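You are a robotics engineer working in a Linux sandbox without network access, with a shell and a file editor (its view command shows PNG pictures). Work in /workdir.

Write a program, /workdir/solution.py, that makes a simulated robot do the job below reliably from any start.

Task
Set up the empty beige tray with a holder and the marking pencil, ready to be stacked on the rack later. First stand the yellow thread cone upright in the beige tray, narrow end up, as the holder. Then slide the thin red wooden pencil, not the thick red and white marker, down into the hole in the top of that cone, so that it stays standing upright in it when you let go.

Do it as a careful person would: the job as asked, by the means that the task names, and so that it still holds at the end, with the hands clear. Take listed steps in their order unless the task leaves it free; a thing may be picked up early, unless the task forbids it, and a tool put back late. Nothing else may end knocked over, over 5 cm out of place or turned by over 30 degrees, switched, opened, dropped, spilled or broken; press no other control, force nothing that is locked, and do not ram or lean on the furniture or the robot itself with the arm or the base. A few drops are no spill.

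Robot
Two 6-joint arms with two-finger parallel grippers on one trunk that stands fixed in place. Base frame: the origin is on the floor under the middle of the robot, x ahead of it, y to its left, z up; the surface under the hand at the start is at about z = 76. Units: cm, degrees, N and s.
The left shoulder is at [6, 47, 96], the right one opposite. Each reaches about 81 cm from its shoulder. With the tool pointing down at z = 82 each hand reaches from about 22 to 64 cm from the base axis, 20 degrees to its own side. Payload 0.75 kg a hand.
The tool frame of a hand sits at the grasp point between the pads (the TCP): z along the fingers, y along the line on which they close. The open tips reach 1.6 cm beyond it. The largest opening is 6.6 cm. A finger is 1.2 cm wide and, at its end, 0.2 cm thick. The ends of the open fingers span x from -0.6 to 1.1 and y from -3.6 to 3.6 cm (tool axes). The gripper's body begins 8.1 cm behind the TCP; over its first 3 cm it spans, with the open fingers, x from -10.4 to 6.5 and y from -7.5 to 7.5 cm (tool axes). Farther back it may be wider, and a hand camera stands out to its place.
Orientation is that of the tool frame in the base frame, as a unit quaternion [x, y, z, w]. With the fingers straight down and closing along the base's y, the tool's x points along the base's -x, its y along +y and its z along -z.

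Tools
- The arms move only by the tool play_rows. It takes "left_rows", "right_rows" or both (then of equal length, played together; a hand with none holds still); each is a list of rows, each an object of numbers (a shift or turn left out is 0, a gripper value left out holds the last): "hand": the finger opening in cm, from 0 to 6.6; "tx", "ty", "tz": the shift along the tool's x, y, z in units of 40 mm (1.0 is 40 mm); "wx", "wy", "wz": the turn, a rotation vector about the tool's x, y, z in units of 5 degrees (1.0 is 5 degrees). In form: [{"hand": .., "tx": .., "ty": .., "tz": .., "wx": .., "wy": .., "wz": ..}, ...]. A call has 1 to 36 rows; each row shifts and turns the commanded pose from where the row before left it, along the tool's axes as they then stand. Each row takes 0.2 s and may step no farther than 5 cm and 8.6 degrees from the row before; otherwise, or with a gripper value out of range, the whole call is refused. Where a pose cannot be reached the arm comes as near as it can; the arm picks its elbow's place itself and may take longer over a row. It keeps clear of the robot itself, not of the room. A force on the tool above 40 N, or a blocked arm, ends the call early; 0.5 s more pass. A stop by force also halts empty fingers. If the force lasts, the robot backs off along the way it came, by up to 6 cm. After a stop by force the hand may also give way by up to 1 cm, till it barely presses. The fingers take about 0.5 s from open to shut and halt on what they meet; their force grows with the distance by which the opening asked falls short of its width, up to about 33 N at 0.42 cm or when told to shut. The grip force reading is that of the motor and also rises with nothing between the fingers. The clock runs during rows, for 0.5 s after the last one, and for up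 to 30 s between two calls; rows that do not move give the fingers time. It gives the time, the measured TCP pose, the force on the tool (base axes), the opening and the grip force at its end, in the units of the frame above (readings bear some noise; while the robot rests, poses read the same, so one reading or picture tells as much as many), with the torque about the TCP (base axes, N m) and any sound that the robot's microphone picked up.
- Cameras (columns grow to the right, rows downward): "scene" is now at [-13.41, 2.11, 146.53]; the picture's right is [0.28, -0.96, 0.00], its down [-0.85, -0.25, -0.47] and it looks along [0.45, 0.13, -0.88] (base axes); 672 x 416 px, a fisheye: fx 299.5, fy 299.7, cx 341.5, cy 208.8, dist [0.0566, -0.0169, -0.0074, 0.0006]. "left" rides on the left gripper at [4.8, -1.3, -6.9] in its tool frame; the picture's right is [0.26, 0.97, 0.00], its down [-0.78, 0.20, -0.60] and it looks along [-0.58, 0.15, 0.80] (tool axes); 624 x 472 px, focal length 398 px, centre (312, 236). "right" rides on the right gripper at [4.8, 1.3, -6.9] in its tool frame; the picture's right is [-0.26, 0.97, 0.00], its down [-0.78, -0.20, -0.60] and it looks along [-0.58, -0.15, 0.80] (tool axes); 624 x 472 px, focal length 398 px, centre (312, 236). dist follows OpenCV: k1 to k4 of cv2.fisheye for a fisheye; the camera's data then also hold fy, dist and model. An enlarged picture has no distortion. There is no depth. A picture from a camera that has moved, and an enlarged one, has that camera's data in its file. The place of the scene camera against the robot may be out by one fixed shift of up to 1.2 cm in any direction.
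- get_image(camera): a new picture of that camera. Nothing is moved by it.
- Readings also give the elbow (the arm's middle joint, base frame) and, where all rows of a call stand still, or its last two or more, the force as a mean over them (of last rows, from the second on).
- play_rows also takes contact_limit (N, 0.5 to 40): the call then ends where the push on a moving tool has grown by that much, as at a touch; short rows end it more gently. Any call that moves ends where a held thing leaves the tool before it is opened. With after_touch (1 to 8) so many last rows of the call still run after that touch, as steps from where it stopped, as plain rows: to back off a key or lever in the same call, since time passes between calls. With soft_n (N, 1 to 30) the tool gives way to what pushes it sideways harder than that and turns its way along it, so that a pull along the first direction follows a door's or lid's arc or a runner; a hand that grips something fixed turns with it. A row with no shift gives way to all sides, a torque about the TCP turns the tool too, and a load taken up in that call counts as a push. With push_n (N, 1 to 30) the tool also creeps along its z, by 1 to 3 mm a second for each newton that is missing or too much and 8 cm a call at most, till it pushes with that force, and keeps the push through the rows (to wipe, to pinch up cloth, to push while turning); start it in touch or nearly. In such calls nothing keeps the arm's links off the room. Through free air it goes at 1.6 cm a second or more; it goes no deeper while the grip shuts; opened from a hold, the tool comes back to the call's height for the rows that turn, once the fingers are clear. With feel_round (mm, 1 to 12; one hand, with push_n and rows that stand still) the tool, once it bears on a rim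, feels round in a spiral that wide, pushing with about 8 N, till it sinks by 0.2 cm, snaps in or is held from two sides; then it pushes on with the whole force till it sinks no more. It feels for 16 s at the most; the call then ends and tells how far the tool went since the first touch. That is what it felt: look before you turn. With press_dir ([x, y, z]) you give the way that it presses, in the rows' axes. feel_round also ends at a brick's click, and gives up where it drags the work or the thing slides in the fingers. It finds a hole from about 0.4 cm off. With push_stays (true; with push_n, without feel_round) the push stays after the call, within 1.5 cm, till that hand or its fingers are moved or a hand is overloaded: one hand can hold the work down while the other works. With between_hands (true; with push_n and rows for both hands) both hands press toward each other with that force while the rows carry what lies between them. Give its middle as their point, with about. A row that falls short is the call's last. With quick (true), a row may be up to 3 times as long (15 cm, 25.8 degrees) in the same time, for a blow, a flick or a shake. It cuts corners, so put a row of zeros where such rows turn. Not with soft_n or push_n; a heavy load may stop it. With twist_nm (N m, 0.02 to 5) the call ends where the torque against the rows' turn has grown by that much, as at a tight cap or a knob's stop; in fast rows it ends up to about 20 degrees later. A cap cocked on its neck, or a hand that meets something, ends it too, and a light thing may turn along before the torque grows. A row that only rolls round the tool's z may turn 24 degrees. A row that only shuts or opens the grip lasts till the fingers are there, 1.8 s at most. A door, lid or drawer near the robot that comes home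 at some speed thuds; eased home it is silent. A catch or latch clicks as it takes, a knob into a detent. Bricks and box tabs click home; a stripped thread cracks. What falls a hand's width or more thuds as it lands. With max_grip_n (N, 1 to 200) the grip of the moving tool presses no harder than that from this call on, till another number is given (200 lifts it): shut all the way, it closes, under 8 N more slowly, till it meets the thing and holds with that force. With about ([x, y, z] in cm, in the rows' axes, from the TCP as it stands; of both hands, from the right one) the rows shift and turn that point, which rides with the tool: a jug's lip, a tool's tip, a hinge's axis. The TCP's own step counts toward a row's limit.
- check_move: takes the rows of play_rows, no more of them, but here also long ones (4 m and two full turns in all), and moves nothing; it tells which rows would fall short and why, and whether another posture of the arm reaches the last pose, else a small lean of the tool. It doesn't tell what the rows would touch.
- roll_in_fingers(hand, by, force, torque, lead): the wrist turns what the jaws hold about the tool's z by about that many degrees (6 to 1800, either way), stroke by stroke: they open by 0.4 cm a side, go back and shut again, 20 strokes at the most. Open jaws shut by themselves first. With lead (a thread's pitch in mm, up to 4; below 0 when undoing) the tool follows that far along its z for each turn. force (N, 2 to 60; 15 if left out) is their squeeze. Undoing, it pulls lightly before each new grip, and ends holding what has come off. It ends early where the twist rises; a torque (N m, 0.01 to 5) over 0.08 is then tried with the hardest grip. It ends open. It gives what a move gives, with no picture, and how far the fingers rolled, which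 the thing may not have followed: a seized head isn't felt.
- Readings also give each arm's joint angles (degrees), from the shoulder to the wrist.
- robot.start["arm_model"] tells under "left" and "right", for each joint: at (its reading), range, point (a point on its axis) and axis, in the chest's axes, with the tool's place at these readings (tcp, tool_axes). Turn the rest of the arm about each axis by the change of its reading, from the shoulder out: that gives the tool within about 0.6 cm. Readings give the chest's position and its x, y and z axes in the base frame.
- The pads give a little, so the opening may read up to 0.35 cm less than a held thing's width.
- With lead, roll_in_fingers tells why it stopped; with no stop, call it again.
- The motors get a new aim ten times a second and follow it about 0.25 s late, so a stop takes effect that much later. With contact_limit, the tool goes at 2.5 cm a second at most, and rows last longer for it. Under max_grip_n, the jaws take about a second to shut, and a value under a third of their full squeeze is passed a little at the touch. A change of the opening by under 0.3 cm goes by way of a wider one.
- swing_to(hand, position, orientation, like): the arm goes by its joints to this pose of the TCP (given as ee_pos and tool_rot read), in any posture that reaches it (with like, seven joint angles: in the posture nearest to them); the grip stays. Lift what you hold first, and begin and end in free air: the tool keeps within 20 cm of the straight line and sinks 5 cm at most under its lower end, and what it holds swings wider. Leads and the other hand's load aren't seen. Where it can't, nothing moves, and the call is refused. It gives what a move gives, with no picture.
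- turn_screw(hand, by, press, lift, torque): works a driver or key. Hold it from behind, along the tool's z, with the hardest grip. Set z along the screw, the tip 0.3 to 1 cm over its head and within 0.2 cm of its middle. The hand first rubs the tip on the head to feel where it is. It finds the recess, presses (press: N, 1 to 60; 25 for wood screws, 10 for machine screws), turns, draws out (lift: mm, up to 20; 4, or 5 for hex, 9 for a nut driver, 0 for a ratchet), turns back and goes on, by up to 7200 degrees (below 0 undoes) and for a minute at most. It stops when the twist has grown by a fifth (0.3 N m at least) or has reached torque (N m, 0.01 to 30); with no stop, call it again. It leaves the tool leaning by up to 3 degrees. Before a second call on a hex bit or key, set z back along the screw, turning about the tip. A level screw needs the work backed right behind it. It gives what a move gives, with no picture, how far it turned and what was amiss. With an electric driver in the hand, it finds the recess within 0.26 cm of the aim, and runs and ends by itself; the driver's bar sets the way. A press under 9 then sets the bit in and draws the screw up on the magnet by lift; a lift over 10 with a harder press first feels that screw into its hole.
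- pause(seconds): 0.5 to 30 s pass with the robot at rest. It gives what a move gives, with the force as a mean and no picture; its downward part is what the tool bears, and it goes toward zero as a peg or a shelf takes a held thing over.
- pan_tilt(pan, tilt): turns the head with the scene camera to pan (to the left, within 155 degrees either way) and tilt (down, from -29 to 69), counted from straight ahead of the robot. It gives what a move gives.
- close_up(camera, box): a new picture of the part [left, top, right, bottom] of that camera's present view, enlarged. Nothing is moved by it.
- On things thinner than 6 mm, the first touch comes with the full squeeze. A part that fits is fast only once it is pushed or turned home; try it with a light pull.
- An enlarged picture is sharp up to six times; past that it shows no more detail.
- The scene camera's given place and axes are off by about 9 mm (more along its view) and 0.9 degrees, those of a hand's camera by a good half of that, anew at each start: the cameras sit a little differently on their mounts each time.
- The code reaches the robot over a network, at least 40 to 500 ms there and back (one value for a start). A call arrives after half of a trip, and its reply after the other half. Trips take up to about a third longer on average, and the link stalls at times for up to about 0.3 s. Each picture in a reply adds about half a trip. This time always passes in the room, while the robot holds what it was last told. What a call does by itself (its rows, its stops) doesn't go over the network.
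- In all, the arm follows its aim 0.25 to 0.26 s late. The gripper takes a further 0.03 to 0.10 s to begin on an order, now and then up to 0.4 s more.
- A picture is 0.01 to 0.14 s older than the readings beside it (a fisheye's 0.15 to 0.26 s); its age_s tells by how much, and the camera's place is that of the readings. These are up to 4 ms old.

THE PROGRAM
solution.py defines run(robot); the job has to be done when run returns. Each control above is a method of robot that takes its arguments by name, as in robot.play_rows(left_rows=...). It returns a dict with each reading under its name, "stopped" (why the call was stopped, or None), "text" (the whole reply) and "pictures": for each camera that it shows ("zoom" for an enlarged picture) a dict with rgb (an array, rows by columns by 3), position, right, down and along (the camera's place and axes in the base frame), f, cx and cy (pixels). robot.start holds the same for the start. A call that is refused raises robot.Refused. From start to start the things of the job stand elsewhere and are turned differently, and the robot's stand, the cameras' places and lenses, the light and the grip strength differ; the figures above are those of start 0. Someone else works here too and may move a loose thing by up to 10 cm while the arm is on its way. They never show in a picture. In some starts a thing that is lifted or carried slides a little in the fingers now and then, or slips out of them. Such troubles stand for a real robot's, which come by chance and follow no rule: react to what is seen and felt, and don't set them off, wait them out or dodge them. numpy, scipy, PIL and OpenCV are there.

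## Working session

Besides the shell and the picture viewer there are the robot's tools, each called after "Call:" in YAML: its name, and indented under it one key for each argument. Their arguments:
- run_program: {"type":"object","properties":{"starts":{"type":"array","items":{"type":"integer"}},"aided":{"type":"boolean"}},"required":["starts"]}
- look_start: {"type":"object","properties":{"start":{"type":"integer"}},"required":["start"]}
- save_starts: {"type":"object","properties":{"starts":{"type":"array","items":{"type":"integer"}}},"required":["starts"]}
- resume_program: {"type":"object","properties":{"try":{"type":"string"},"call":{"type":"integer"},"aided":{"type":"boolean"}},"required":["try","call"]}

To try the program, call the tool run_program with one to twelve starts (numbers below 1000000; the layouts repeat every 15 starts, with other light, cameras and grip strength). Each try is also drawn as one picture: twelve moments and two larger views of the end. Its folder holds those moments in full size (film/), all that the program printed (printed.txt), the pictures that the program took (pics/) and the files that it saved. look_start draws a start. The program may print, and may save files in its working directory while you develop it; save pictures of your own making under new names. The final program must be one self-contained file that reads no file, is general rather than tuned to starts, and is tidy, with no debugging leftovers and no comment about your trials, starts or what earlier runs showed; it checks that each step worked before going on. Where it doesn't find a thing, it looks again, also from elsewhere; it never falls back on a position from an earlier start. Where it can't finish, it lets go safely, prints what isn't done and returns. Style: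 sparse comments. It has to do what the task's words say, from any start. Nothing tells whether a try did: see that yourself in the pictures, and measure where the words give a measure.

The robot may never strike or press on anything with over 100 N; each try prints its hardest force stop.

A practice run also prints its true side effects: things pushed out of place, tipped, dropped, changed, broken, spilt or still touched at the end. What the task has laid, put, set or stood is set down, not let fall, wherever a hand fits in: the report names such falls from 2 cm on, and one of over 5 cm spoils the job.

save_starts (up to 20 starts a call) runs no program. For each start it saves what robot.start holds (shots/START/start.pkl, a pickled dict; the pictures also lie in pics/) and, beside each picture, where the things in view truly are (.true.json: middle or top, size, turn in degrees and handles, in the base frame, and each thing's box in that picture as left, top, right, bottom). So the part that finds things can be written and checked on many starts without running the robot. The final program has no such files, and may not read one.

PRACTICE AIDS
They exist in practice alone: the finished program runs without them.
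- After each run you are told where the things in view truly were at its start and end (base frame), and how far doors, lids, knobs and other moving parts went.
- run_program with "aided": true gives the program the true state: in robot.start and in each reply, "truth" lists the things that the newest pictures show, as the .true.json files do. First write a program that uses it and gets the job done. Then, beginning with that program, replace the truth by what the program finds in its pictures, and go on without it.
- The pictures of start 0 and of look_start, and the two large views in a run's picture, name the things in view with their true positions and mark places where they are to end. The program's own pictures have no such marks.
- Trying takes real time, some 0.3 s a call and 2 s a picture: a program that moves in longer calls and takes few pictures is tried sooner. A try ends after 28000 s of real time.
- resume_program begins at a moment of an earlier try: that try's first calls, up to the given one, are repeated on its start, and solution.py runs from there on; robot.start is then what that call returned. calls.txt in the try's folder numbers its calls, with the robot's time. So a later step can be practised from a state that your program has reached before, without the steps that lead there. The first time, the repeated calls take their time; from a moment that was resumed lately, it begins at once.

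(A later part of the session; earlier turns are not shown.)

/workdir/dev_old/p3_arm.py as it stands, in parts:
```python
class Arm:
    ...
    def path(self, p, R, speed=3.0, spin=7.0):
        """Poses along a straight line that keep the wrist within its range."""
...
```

View /workdir/runs/039_start1/film.png

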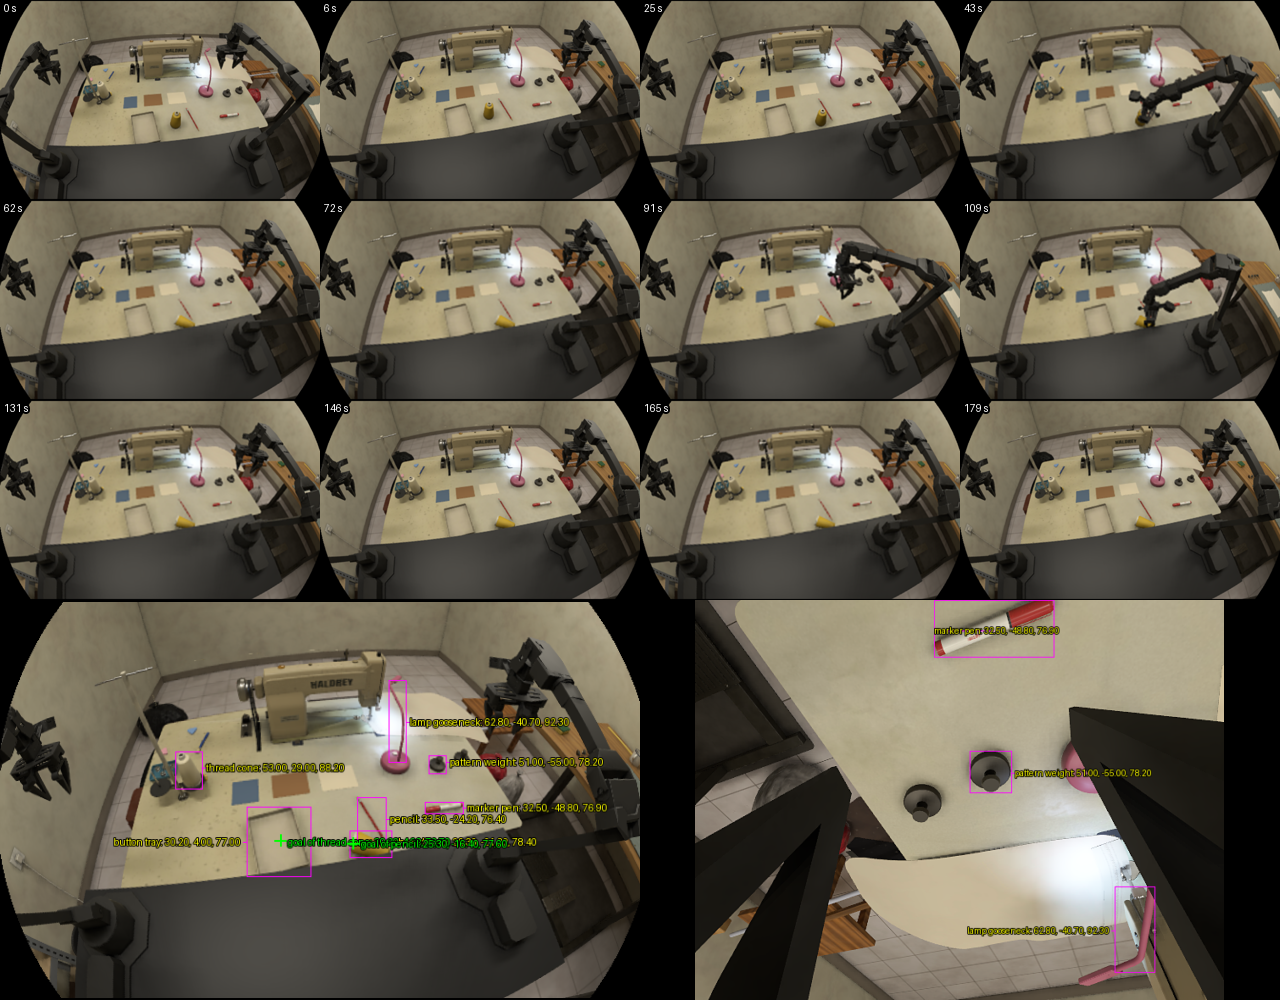

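Call:
run_program:
  starts: [226,231,233,235,240,241,242,243,244,245,247,252]

```text
start 226: the program ran to its end; ended at 173 s after 133 calls; force stops 0; side effects: none; picture: runs/040_start226/film.png
truly, at the start (base frame, cm): thread cone middle [30.9, -13.5, 81.8], turned 169.0 degrees; button tray middle [30.2, 4.0, 77.0], turned 7.0 degrees; pencil middle [33.5, -24.2, 76.4], turned -167.0 degrees; thread cone middle [53.0, 29.0, 88.2], turned 90.0 degrees; flat screwdriver middle [58.8, 35.0, 77.2], turned 92.0 degrees; full bobbin middle [65.3, 45.0, 76.8], turned 90.0 degrees; empty bobbin middle [65.3, 41.8, 76.8], turned 90.0 degrees; bobbin tray middle [67.0, 45.0, 76.8], turned 94.0 degrees; empty bobbin middle [68.7, 48.2, 76.8], turned 90.0 degrees; full bobbin middle [68.7, 45.0, 76.8], turned 90.0 degrees; full bobbin middle [68.7, 41.8, 76.8], turned 90.0 degrees
truly, at the end (base frame, cm): thread cone middle [29.9, 3.8, 82.2], turned 178.0 degrees; button tray middle [30.2, 4.0, 77.0], turned 7.0 degrees; pencil middle [30.0, 3.8, 85.0], turned -170.0 degrees; marker pen middle [32.5, -48.8, 76.9], turned 90.0 degrees; thread cone middle [53.0, 29.0, 88.2], turned 90.0 degrees; lamp gooseneck middle [62.8, -40.7, 92.3], turned to 0.2 degrees (shut 0.0, open -30.0); pattern weight middle [51.0, -55.0, 78.2], turned 90.0 degrees; lamp button middle [56.1, -39.5, 79.7], slid to -0.0 (shut 0.0, open 0.2); gooseneck lamp middle [54.5, -39.5, 77.7], turned 90.0 degrees
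truly, parts that move: lamp gooseneck turns from 0 (shut) to -30 (open) degrees: 0.2 at the start, 0.2 to 0.2 on the way, 0.2 at the end; lamp button slides from 0 (shut) to 2 (open) mm: -0 at the start, -0 to -0 on the way, -0 at the end; table drawer slides from 0 (shut) to 220 (open) mm: 0 at the start, 0 to 0 on the way, 0 at the end; presser foot lifter turns from 0 (shut) to 70 (open) degrees: -0 at the start, -0 to -0 on the way, -0 at the end
Setback: the cone is not where the hand expected it
Done: the cone stands in the tray and the pencil stands in the cone.

start 231: the program ran to its end; ended at 173 s after 122 calls; force stops 0; side effects: none; picture: runs/040_start231/film.png
truly, at the start (base frame, cm): thread cone middle [31.7, -12.2, 81.8], turned 38.0 degrees; button tray middle [33.3, 9.7, 77.0], turned 37.0 degrees; pencil middle [36.3, -40.6, 76.4], turned 171.0 degrees; thread cone middle [53.0, 24.0, 88.2], turned 90.0 degrees; lamp gooseneck middle [62.8, -45.7, 92.3], turned to 0.2 degrees (shut 0.0, open -30.0); pocket piece middle [51.5, -23.0, 76.0]; lamp button middle [56.1, -44.5, 79.7], slid to -0.0 (shut 0.0, open 0.2); marker pen middle [32.5, -52.7, 76.9], turned 90.0 degrees; gooseneck lamp middle [54.5, -44.5, 77.7], turned 90.0 degrees; full bobbin middle [65.3, 40.0, 76.8], turned 90.0 degrees; empty bobbin middle [65.3, 36.8, 76.8], turned 90.0 degrees; bobbin tray middle [67.0, 40.0, 76.8], turned 94.0 degrees; empty bobbin middle [68.7, 43.2, 76.8], turned 90.0 degrees; pocket facing middle [51.5, -7.0, 76.0]; full bobbin middle [68.7, 40.0, 76.8], turned 90.0 degrees; full bobbin middle [68.7, 36.8, 76.8], turned 90.0 degrees
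truly, at the end (base frame, cm): thread cone middle [31.9, 11.2, 82.2], turned 45.0 degrees; button tray middle [33.1, 9.9, 77.0], turned 36.0 degrees; pencil middle [32.0, 11.0, 85.0], turned 105.0 degrees; marker pen middle [32.5, -52.7, 76.9], turned 90.0 degrees; lamp gooseneck middle [62.8, -45.7, 92.3], turned to 0.2 degrees (shut 0.0, open -30.0); pattern weight middle [51.0, -60.0, 78.2], turned 90.0 degrees; thread cone middle [53.0, 24.0, 88.2], turned 90.0 degrees; lamp button middle [56.1, -44.5, 79.7], slid to -0.0 (shut 0.0, open 0.2); gooseneck lamp middle [54.5, -44.5, 77.7], turned 90.0 degrees
truly, parts that move: lamp gooseneck turns from 0 (shut) to -30 (open) degrees: 0.2 at the start, 0.2 to 0.2 on the way, 0.2 at the end; lamp button slides from 0 (shut) to 2 (open) mm: -0 at the start, -0 to -0 on the way, -0 at the end; presser foot lifter turns from 0 (shut) to 70 (open) degrees: -0 at the start, -0 to -0 on the way, -0 at the end; presser foot slides from -1 (shut) to 11 (open) mm: 0.1 at the start, 0.1 to 0.1 on the way, 0.1 at the end; needle bar slides from 0 (shut) to 31 (open) mm: 0 at the start, 0 to 0 on the way, 0 at the end; lamp head turns from 0 (shut) to 40 (open) degrees: 0 at the start, 0 to 0 on the way, 0 at the end
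Done: the cone stands in the tray and the pencil stands in the cone.

start 233: the program ran to its end; ended at 216 s after 130 calls; force stops 0; side effects: none; picture: runs/040_start233/film.png
truly, at the start (base frame, cm): thread cone middle [33.1, -17.1, 81.8], turned 158.0 degrees; button tray middle [33.7, 7.1, 77.0], turned 82.0 degrees; pencil middle [39.7, -36.6, 76.4], turned -27.0 degrees; thread cone middle [53.0, 34.0, 88.2], turned 90.0 degrees; lamp gooseneck middle [62.8, -35.7, 92.3], turned to 0.2 degrees (shut 0.0, open -30.0); flat screwdriver middle [58.8, 40.0, 77.2], turned 92.0 degrees; lamp button middle [56.1, -34.5, 79.7], slid to -0.0 (shut 0.0, open 0.2); marker pen middle [32.5, -51.1, 76.9], turned 90.0 degrees; gooseneck lamp middle [54.5, -34.5, 77.7], turned 90.0 degrees; empty bobbin middle [65.3, 46.8, 76.8], turned 90.0 degrees; full bobbin middle [65.3, 50.0, 76.8], turned 90.0 degrees; pocket piece middle [51.5, -13.0, 76.0]
truly, at the end (base frame, cm): thread cone middle [34.4, 8.0, 82.2], turned 175.0 degrees; button tray middle [33.7, 7.1, 77.0], turned 83.0 degrees; pencil middle [34.4, 7.9, 85.0], turned -66.0 degrees; marker pen middle [32.5, -51.1, 76.9], turned 90.0 degrees; thread cone middle [53.0, 34.0, 88.2], turned 90.0 degrees; pattern weight middle [51.0, -50.0, 78.2], turned 90.0 degrees; lamp gooseneck middle [62.8, -35.7, 92.3], turned to 0.2 degrees (shut 0.0, open -30.0); pattern weight middle [53.0, -62.0, 78.2], turned 90.0 degrees
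truly, parts that move: lamp gooseneck turns from 0 (shut) to -30 (open) degrees: 0.2 at the start, 0.2 to 0.2 on the way, 0.2 at the end; lamp button slides from 0 (shut) to 2 (open) mm: -0 at the start, -0 to -0 on the way, -0 at the end; presser foot lifter turns from 0 (shut) to 70 (open) degrees: -0 at the start, -0 to -0 on the way, -0 at the end
Done: the cone stands in the tray and the pencil stands in the cone.

start 235: the program ran to its end; ended at 203 s after 150 calls; force stops 0; side effects: none; picture: runs/040_start235/film.png
truly, at the start (base frame, cm): thread cone middle [48.7, -30.4, 81.8], turned 105.0 degrees; button tray middle [38.5, -4.2, 77.0], turned -27.0 degrees; pencil middle [39.5, -41.9, 76.4], turned 38.0 degrees; thread cone middle [58.0, 29.0, 88.2], turned 90.0 degrees; full bobbin middle [70.3, 45.0, 76.8], turned 90.0 degrees; empty bobbin middle [70.3, 41.8, 76.8], turned 90.0 degrees; bobbin tray middle [72.0, 45.0, 76.8], turned 94.0 degrees; empty bobbin middle [73.7, 48.2, 76.8], turned 90.0 degrees; full bobbin middle [73.7, 45.0, 76.8], turned 90.0 degrees; full bobbin middle [73.7, 41.8, 76.8], turned 90.0 degrees
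truly, at the end (base frame, cm): thread cone middle [38.8, -3.6, 82.2], turned 130.0 degrees; button tray middle [38.5, -4.2, 77.0], turned -27.0 degrees; pencil middle [38.9, -3.6, 85.0], turned -176.0 degrees; marker pen middle [37.5, -66.8, 76.9], turned 90.0 degrees; thread cone middle [58.0, 29.0, 88.2], turned 90.0 degrees
truly, parts that move: lamp button slides from 0 (shut) to 2 (open) mm: -0 at the start, -0 to -0 on the way, -0 at the end; lamp gooseneck turns from 0 (shut) to -30 (open) degrees: 0.2 at the start, 0.2 to 0.2 on the way, 0.2 at the end; table drawer slides from 0 (shut) to 220 (open) mm: 0 at the start, 0 to 0 on the way, 0 at the end; presser foot lifter turns from 0 (shut) to 70 (open) degrees: -0 at the start, -0 to -0 on the way, -0 at the end; needle bar slides from 0 (shut) to 31 (open) mm: 0 at the start, 0 to 0 on the way, 0 at the end; lamp head turns from 0 (shut) to 40 (open) degrees: 0 at the start, 0 to 0 on the way, 0 at the end; presser foot slides from -1 (shut) to 11 (open) mm: 0.1 at the start, 0.1 to 0.1 on the way, 0.1 at the end
Setback: the right arm was stopped: stopped in row 9 (right hand): the held thing left the tool; the commanded pose is now the measured one
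Done: the cone stands in the tray and the pencil stands in the cone.

start 240: the program ran to its end; ended at 175 s after 123 calls; force stops 0; side effects: none; picture: runs/040_start240/film.png
truly, at the start (base frame, cm): thread cone middle [47.5, -7.7, 81.8], turned -63.0 degrees; button tray middle [39.9, 9.8, 77.0], turned 114.0 degrees; pencil middle [51.4, -14.0, 76.4], turned -1.0 degrees; table drawer middle [47.7, 11.0, 66.2], slid to 0.0 (shut 0.0, open 22.0)
truly, at the end (base frame, cm): thread cone middle [39.8, 10.4, 82.2], turned -47.0 degrees; button tray middle [39.9, 9.8, 77.0], turned 114.0 degrees; pencil middle [39.8, 10.1, 85.0], turned 82.0 degrees; marker pen middle [42.5, -47.8, 76.9], turned 90.0 degrees; thread cone middle [63.0, 44.0, 88.2], turned 90.0 degrees
truly, parts that move: table drawer slides from 0 (shut) to 220 (open) mm: 0 at the start, 0 to 0 on the way, 0 at the end; lamp button slides from 0 (shut) to 2 (open) mm: -0 at the start, -0 to -0 on the way, -0 at the end; lamp gooseneck turns from 0 (shut) to -30 (open) degrees: 0.2 at the start, 0.2 to 0.2 on the way, 0.2 at the end; presser foot lifter turns from 0 (shut) to 70 (open) degrees: -0 at the start, -0 to -0 on the way, -0 at the end
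Done: the cone stands in the tray and the pencil stands in the cone.

start 241: the program ran to its end; ended at 140 s after 114 calls; force stops 0; side effects: none; picture: runs/040_start241/film.png
truly, at the start (base frame, cm): thread cone middle [30.9, -13.5, 81.8], turned 169.0 degrees; button tray middle [30.2, 4.0, 77.0], turned 7.0 degrees; pencil middle [33.5, -24.2, 76.4], turned -167.0 degrees; thread cone middle [53.0, 29.0, 88.2], turned 90.0 degrees; lamp gooseneck middle [62.8, -40.7, 92.3], turned to 0.2 degrees (shut 0.0, open -30.0); marker pen middle [32.5, -48.8, 76.9], turned 90.0 degrees; flat screwdriver middle [58.8, 35.0, 77.2], turned 92.0 degrees; pocket piece middle [51.5, -18.0, 76.0]; lamp button middle [56.1, -39.5, 79.7], slid to -0.0 (shut 0.0, open 0.2); full bobbin middle [65.3, 45.0, 76.8], turned 90.0 degrees; gooseneck lamp middle [54.5, -39.5, 77.7], turned 90.0 degrees; empty bobbin middle [65.3, 41.8, 76.8], turned 90.0 degrees; bobbin tray middle [67.0, 45.0, 76.8], turned 94.0 degrees; empty bobbin middle [68.7, 48.2, 76.8], turned 90.0 degrees; full bobbin middle [68.7, 45.0, 76.8], turned 90.0 degrees; full bobbin middle [68.7, 41.8, 76.8], turned 90.0 degrees
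truly, at the end (base frame, cm): thread cone middle [30.0, 4.6, 82.2], turned 179.0 degrees; button tray middle [30.2, 4.1, 77.0], turned 7.0 degrees; pencil middle [30.1, 4.6, 85.0], turned -166.0 degrees; marker pen middle [32.5, -48.8, 76.9], turned 90.0 degrees; thread cone middle [53.0, 29.0, 88.2], turned 90.0 degrees; lamp gooseneck middle [62.8, -40.7, 92.3], turned to 0.2 degrees (shut 0.0, open -30.0); pattern weight middle [51.0, -55.0, 78.2], turned 90.0 degrees; lamp button middle [56.1, -39.5, 79.7], slid to -0.0 (shut 0.0, open 0.2); gooseneck lamp middle [54.5, -39.5, 77.7], turned 90.0 degrees
truly, parts that move: lamp gooseneck turns from 0 (shut) to -30 (open) degrees: 0.2 at the start, 0.2 to 0.2 on the way, 0.2 at the end; lamp button slides from 0 (shut) to 2 (open) mm: -0 at the start, -0 to -0 on the way, -0 at the end; presser foot lifter turns from 0 (shut) to 70 (open) degrees: -0 at the start, -0 to -0 on the way, -0 at the end
Done: the cone stands in the tray and the pencil stands in the cone.

start 242: the program ran to its end; ended at 188 s after 158 calls; force stops 0; side effects: none; picture: runs/040_start242/film.png
truly, at the start (base frame, cm): thread cone middle [34.8, -1.6, 81.8], turned 99.0 degrees; button tray middle [40.2, 10.8, 77.0], turned -177.0 degrees; pencil middle [33.2, -23.3, 76.4], turned -121.0 degrees; test swatch middle [56.0, 13.0, 76.0]; pocket facing middle [56.5, -2.0, 76.0]; thread cone middle [58.0, 29.0, 88.2], turned 90.0 degrees; pocket piece middle [56.5, -18.0, 76.0]; marker pen middle [37.5, -45.7, 76.9], turned 90.0 degrees; table drawer middle [42.7, -4.0, 66.2], slid to 0.0 (shut 0.0, open 22.0)
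truly, at the end (base frame, cm): thread cone middle [40.3, 11.6, 82.2], turned 101.0 degrees; button tray middle [40.2, 10.9, 77.0], turned -177.0 degrees; pencil middle [40.2, 11.8, 85.0], turned -115.0 degrees; marker pen middle [37.5, -45.7, 76.9], turned 90.0 degrees; thread cone middle [58.0, 29.0, 88.2], turned 90.0 degrees
truly, parts that move: table drawer slides from 0 (shut) to 220 (open) mm: 0 at the start, 0 to 0 on the way, 0 at the end; lamp gooseneck turns from 0 (shut) to -30 (open) degrees: 0.2 at the start, 0.2 to 0.2 on the way, 0.2 at the end; lamp button slides from 0 (shut) to 2 (open) mm: -0 at the start, -0 to -0 on the way, -0 at the end
Setback: the cone is not where the hand expected it
Done: the cone stands in the tray and the pencil stands in the cone.

start 243: the program ran to its end; ended at 290 s after 178 calls; force stops 0; side effects: none; picture: runs/040_start243/film.png
truly, at the start (base frame, cm): thread cone middle [42.1, -3.7, 81.8], turned 64.0 degrees; button tray middle [46.4, 15.5, 77.0], turned -141.0 degrees; pencil middle [52.0, -20.4, 76.4], turned -155.0 degrees
truly, at the end (base frame, cm): thread cone middle [46.4, 15.9, 82.2], turned 72.0 degrees; button tray middle [46.5, 15.7, 77.0], turned -141.0 degrees; pencil middle [46.2, 15.9, 85.0], turned 47.0 degrees; marker pen middle [44.5, -42.0, 76.9], turned 90.0 degrees
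truly, parts that move: table drawer slides from 0 (shut) to 220 (open) mm: 0 at the start, 0 to 0 on the way, 0 at the end; lamp button slides from 0 (shut) to 2 (open) mm: -0 at the start, -0 to -0 on the way, -0 at the end; lamp gooseneck turns from 0 (shut) to -30 (open) degrees: 0.2 at the start, 0.2 to 0.2 on the way, 0.2 at the end; presser foot lifter turns from 0 (shut) to 70 (open) degrees: -0 at the start, -0 to -0 on the way, -0 at the end
Setback: the pencil cannot be put in as it is held
Done: the cone stands in the tray and the pencil stands in the cone.

start 244: the program ran to its end; ended at 166 s after 128 calls; force stops 0; side effects: none; picture: runs/040_start244/film.png
truly, at the start (base frame, cm): thread cone middle [40.0, -21.8, 81.8], turned -114.0 degrees; button tray middle [34.3, -2.8, 77.0], turned 140.0 degrees; pencil middle [43.2, -33.6, 76.4], turned 151.0 degrees; thread cone middle [58.0, 24.0, 88.2], turned 90.0 degrees; pocket piece middle [56.5, -23.0, 76.0]
truly, at the end (base frame, cm): thread cone middle [34.2, -1.8, 82.2], turned -105.0 degrees; button tray middle [34.3, -2.8, 77.0], turned 140.0 degrees; pencil middle [34.1, -1.7, 85.0], turned -85.0 degrees; marker pen middle [37.5, -61.3, 76.9], turned 90.0 degrees; lamp gooseneck middle [67.8, -45.7, 92.3], turned to 0.2 degrees (shut 0.0, open -30.0)
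truly, parts that move: lamp gooseneck turns from 0 (shut) to -30 (open) degrees: 0.2 at the start, 0.2 to 0.2 on the way, 0.2 at the end; table drawer slides from 0 (shut) to 220 (open) mm: 0 at the start, 0 to 0 on the way, 0 at the end; lamp button slides from 0 (shut) to 2 (open) mm: -0 at the start, -0 to -0 on the way, -0 at the end; presser foot lifter turns from 0 (shut) to 70 (open) degrees: -0 at the start, -0 to -0 on the way, -0 at the end; presser foot slides from -1 (shut) to 11 (open) mm: 0.1 at the start, 0.1 to 0.1 on the way, 0.1 at the end; needle bar slides from 0 (shut) to 31 (open) mm: 0 at the start, 0 to 0 on the way, 0 at the end; lamp head turns from 0 (shut) to 40 (open) degrees: 0 at the start, 0 to 0 on the way, 0 at the end
Setback: the cone is not where the hand expected it
Done: the cone stands in the tray and the pencil stands in the cone.

start 245: the program ran to its end; ended at 245 s after 194 calls; force stops 0; side effects: none; picture: runs/040_start245/film.png
truly, at the start (base frame, cm): thread cone middle [26.5, -15.8, 81.8], turned 59.0 degrees; button tray middle [31.1, 4.0, 77.0], turned 76.0 degrees; pencil middle [23.0, -33.9, 76.4], turned 82.0 degrees; lamp gooseneck middle [62.8, -45.7, 92.3], turned to 0.2 degrees (shut 0.0, open -30.0); thread cone middle [53.0, 24.0, 88.2], turned 90.0 degrees; lamp button middle [56.1, -44.5, 79.7], slid to -0.0 (shut 0.0, open 0.2); marker pen middle [32.5, -52.8, 76.9], turned 90.0 degrees; gooseneck lamp middle [54.5, -44.5, 77.7], turned 90.0 degrees; pocket piece middle [51.5, -23.0, 76.0]; pattern weight middle [51.0, -60.0, 78.2], turned 90.0 degrees; flat screwdriver middle [58.8, 30.0, 77.2], turned 92.0 degrees; full bobbin middle [65.3, 40.0, 76.8], turned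 90.0 degrees
truly, at the end (base frame, cm): thread cone middle [31.3, 5.0, 82.2], turned 82.0 degrees; button tray middle [31.1, 4.0, 77.0], turned 76.0 degrees; pencil middle [31.4, 5.1, 85.0], turned -148.0 degrees; marker pen middle [32.5, -52.8, 76.9], turned 90.0 degrees; lamp gooseneck middle [62.8, -45.7, 92.3], turned to 0.2 degrees (shut 0.0, open -30.0); pattern weight middle [51.0, -60.0, 78.2], turned 90.0 degrees; thread cone middle [53.0, 24.0, 88.2], turned 90.0 degrees; lamp button middle [56.1, -44.5, 79.7], slid to -0.0 (shut 0.0, open 0.2); gooseneck lamp middle [54.5, -44.5, 77.7], turned 90.0 degrees
truly, parts that move: lamp gooseneck turns from 0 (shut) to -30 (open) degrees: 0.2 at the start, 0.2 to 0.2 on the way, 0.2 at the end; lamp button slides from 0 (shut) to 2 (open) mm: -0 at the start, -0 to -0 on the way, -0 at the end
Setback: the cone is not where the hand expected it
Done: the cone stands in the tray and the pencil stands in the cone.

start 247: the program ran to its end; ended at 218 s after 131 calls; force stops 0; side effects: none; picture: runs/040_start247/film.png
truly, at the start (base frame, cm): thread cone middle [40.5, -5.2, 81.8], turned 18.0 degrees; button tray middle [41.9, 14.3, 77.0], turned 88.0 degrees; pencil middle [50.1, -31.8, 76.4], turned 178.0 degrees; pocket piece middle [61.5, -23.0, 76.0]; pocket facing middle [61.5, -7.0, 76.0]; thread cone middle [63.0, 24.0, 88.2], turned 90.0 degrees; table drawer middle [47.7, -9.0, 66.2], slid to 0.0 (shut 0.0, open 22.0); test swatch middle [61.0, 8.0, 76.0]; marker pen middle [42.5, -48.3, 76.9], turned 90.0 degrees
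truly, at the end (base frame, cm): thread cone middle [42.9, 13.9, 82.2], turned 27.0 degrees; button tray middle [41.9, 14.4, 77.0], turned 88.0 degrees; pencil middle [43.0, 13.9, 85.0], turned 148.0 degrees; marker pen middle [42.5, -48.3, 76.9], turned 90.0 degrees
truly, parts that move: table drawer slides from 0 (shut) to 220 (open) mm: 0 at the start, 0 to 0 on the way, 0 at the end; lamp gooseneck turns from 0 (shut) to -30 (open) degrees: 0.2 at the start, 0.2 to 0.2 on the way, 0.2 at the end; presser foot lifter turns from 0 (shut) to 70 (open) degrees: -0 at the start, -0 to -0 on the way, -0 at the end; lamp head turns from 0 (shut) to 40 (open) degrees: 0 at the start, 0 to 0 on the way, 0 at the end; presser foot slides from -1 (shut) to 11 (open) mm: 0.1 at the start, 0.1 to 0.1 on the way, 0.1 at the end; lamp button slides from 0 (shut) to 2 (open) mm: -0 at the start, -0 to -0 on the way, -0 at the end
Done: the cone stands in the tray and the pencil stands in the cone.

start 252: the program ran to its end; ended at 163 s after 132 calls; force stops 0; side effects: none; picture: runs/040_start252/film.png
truly, at the start (base frame, cm): thread cone middle [48.2, -38.3, 81.8], turned -4.0 degrees; button tray middle [34.3, -7.7, 77.0], turned 160.0 degrees; pencil middle [33.1, -33.6, 76.4], turned -63.0 degrees; thread cone middle [58.0, 29.0, 88.2], turned 90.0 degrees; lamp gooseneck middle [67.8, -40.7, 92.3], turned to 0.2 degrees (shut 0.0, open -30.0); marker pen middle [37.5, -65.1, 76.9], turned 90.0 degrees; pattern weight middle [56.0, -55.0, 78.2], turned 90.0 degrees; lamp button middle [61.1, -39.5, 79.7], slid to -0.0 (shut 0.0, open 0.2); gooseneck lamp middle [59.5, -39.5, 77.7], turned 90.0 degrees
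truly, at the end (base frame, cm): thread cone middle [34.1, -8.3, 82.2], turned 44.0 degrees; button tray middle [34.3, -7.7, 77.0], turned 160.0 degrees; pencil middle [34.2, -8.5, 85.0], turned -87.0 degrees; marker pen middle [37.5, -65.1, 76.9], turned 90.0 degrees; thread cone middle [58.0, 29.0, 88.2], turned 90.0 degrees
truly, parts that move: lamp gooseneck turns from 0 (shut) to -30 (open) degrees: 0.2 at the start, 0.2 to 0.2 on the way, 0.2 at the end; lamp button slides from 0 (shut) to 2 (open) mm: -0 at the start, -0 to -0 on the way, -0 at the end; presser foot lifter turns from 0 (shut) to 70 (open) degrees: -0 at the start, -0 to -0 on the way, -0 at the end; table drawer slides from 0 (shut) to 220 (open) mm: 0 at the start, 0 to 0 on the way, 0 at the end; needle bar slides from 0 (shut) to 31 (open) mm: 0 at the start, 0 to 0 on the way, 0 at the end
Setback: the cone is not where the hand expected it
Done: the cone stands in the tray and the pencil stands in the cone.
```

```bash
cd /workdir && cmp solution.py final_v3.py && cat > /tmp/end.py <<'EOF'
import glob,cv2,numpy as np,os
ims=[]
for r in sorted(glob.glob('/workdir/runs/040_start*')):
    f=sorted(glob.glob(r+'/pics/*_zoom.png'),key=lambda f:int(os.path.basename(f).split('_')[0]))[-1]
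    im=cv2.resize(cv2.imread(f),(330,330),interpolation=cv2.INTER_AREA)
    cv2.putText(im,r[-3:],(5,22),0,0.7,(255,0,0),2); ims.append(im)
cv2.imwrite('/tmp/end040.png',np.vstack([np.hstack(ims[i:i+4]) for i in (0,4,8)]))
EOF
python3 /tmp/end.py; cut -c1-170 runs/040_start235/calls.txt | awk 'NR>55 && NR<110'
```

```text
56 62.8 s close_up
57 63.0 s close_up
58 64.5 s close_up
59 68.0 s play_rows
60 68.1 s check_move
61 69.5 s play_rows
62 76.3 s play_rows
63 78.1 s play_rows
64 78.2 s get_image
65 79.7 s play_rows
66 79.8 s check_move
67 82.0 s play_rows
68 82.1 s get_image
69 83.2 s play_rows
70 83.3 s get_image
71 84.4 s play_rows
72 85.2 s play_rows
73 87.2 s play_rows
74 89.2 s play_rows
75 90.1 s play_rows
76 91.5 s play_rows
77 93.1 s play_rows
78 95.3 s play_rows
79 96.5 s play_rows
80 98.1 s play_rows
81 100.7 s play_rows
82 107.7 s play_rows
83 107.8 s get_image
84 108.0 s close_up
85 108.3 s close_up
86 108.8 s close_up
87 109.0 s close_up
88 109.5 s close_up
89 111.4 s play_rows
90 111.5 s check_move
91 112.9 s play_rows
92 119.3 s play_rows
93 121.3 s play_rows
94 121.5 s get_image
95 123.0 s play_rows
96 123.1 s check_move
97 125.3 s play_rows
98 125.4 s get_image
99 126.5 s play_rows
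100 127.3 s play_rows
101 127.4 s get_image
102 128.3 s play_rows
103 130.3 s play_rows
104 132.3 s play_rows
105 133.1 s play_rows
106 134.5 s play_rows
107 136.1 s play_rows
108 138.6 s play_rows
109 141.2 s play_rows
```

View /tmp/end040.png

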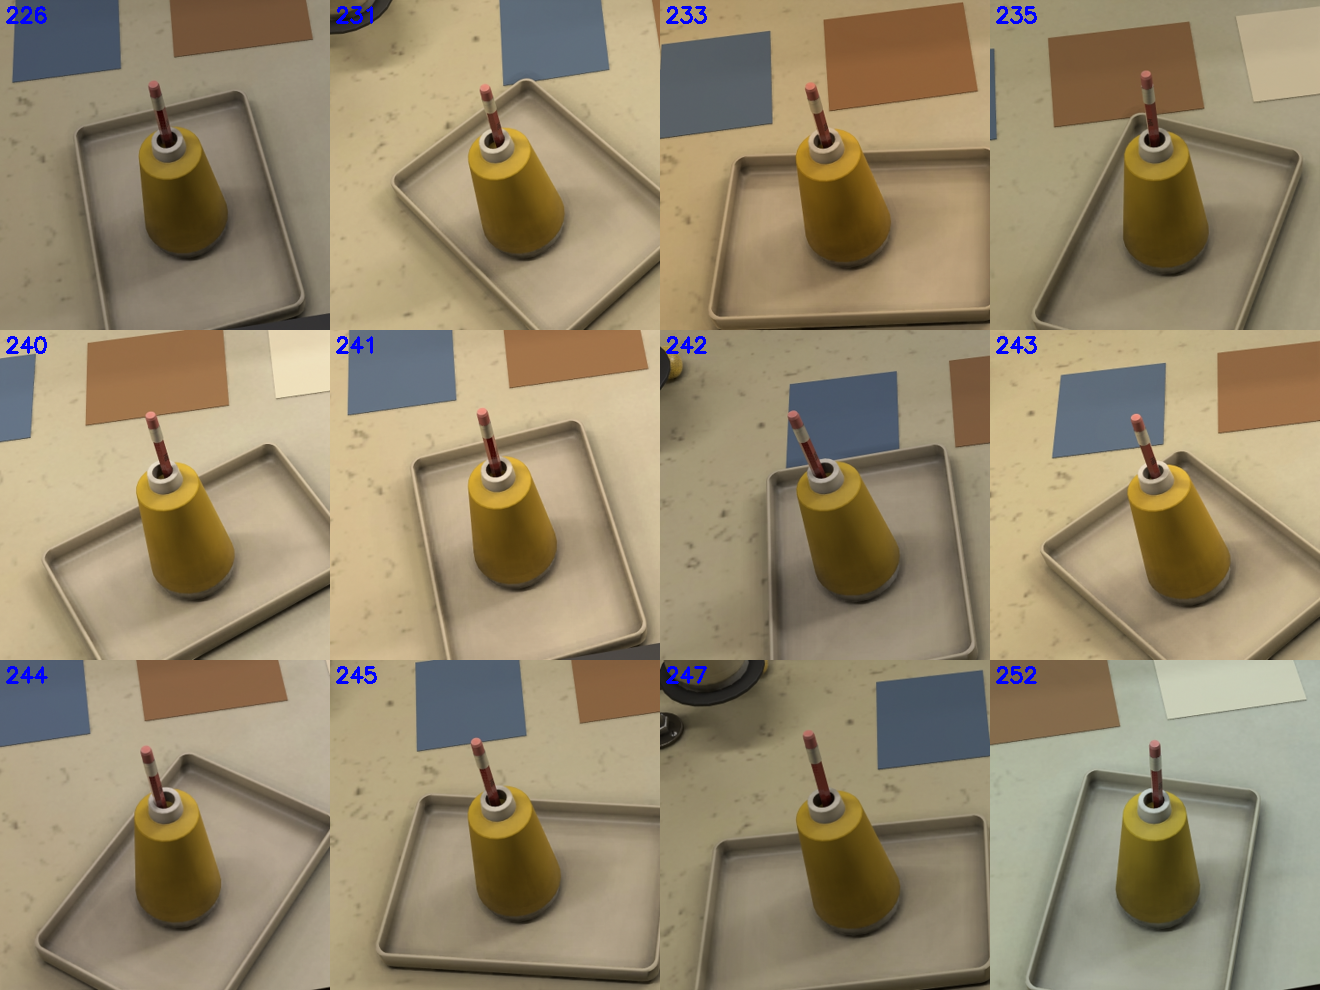

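View /workdir/runs/040_start235/film.png

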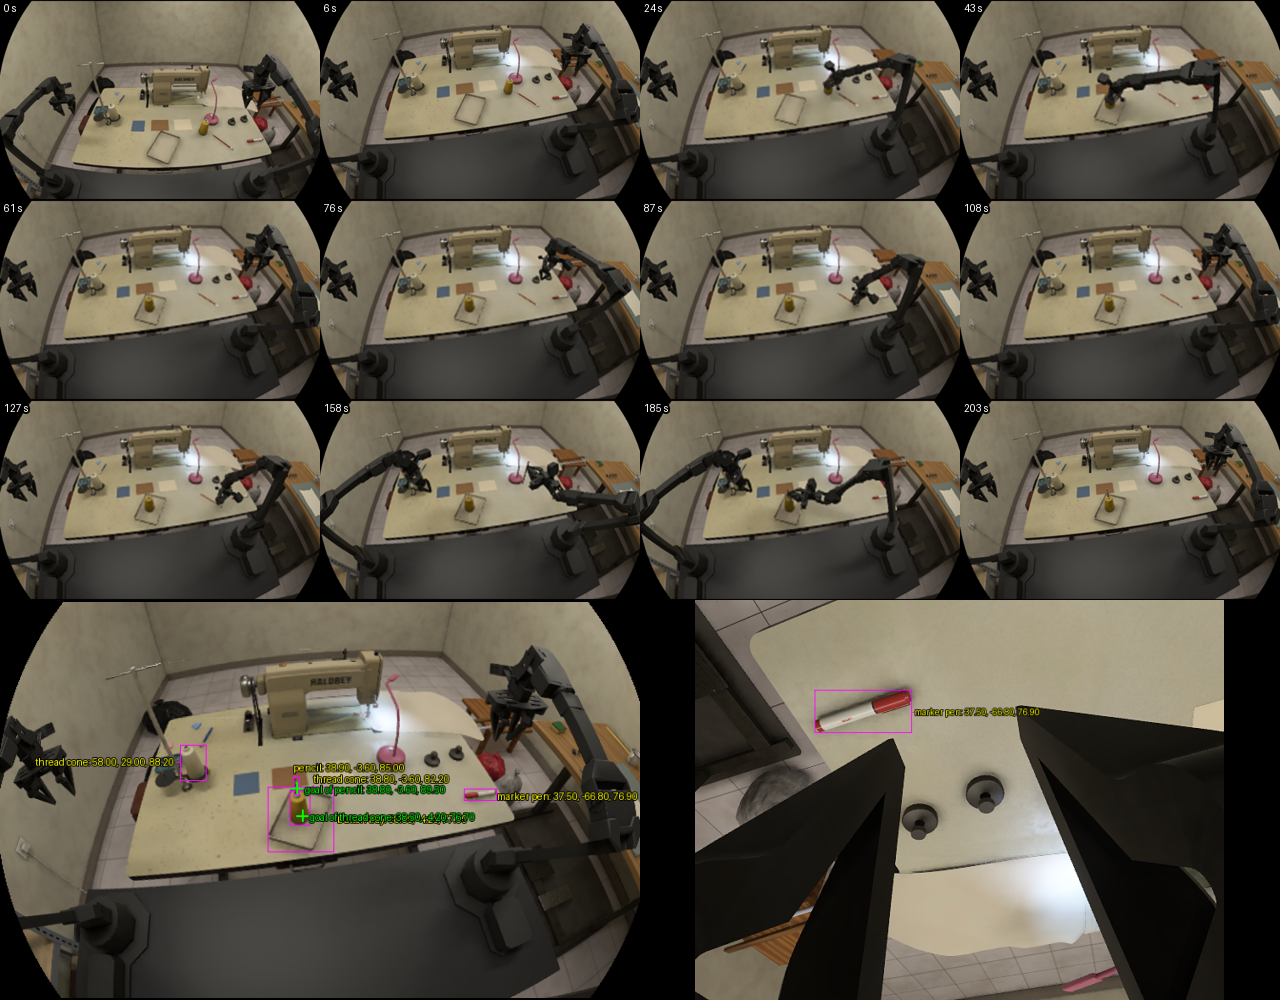

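View /workdir/runs/040_start243/film.png

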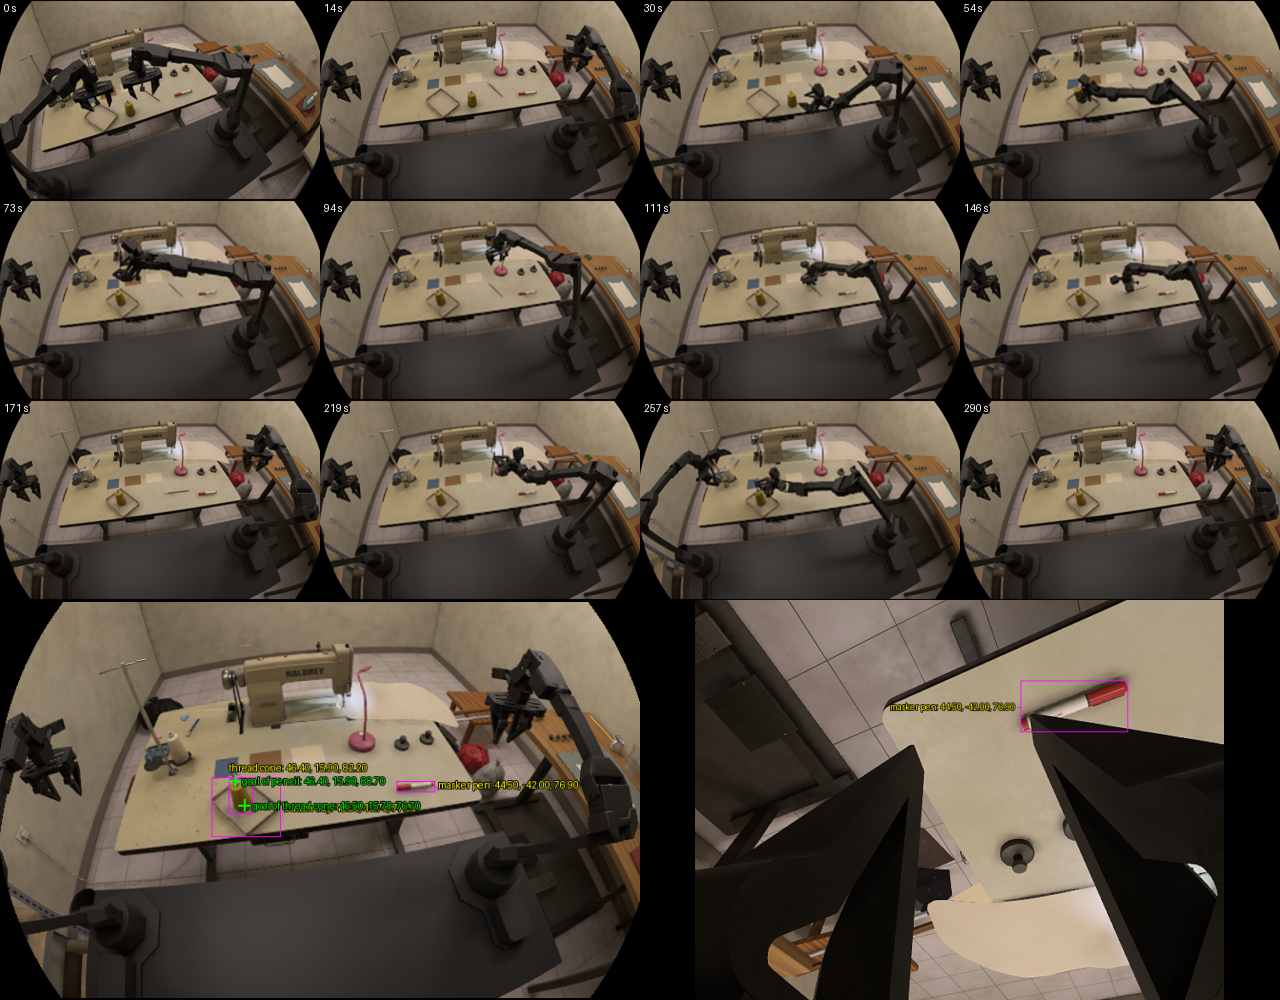

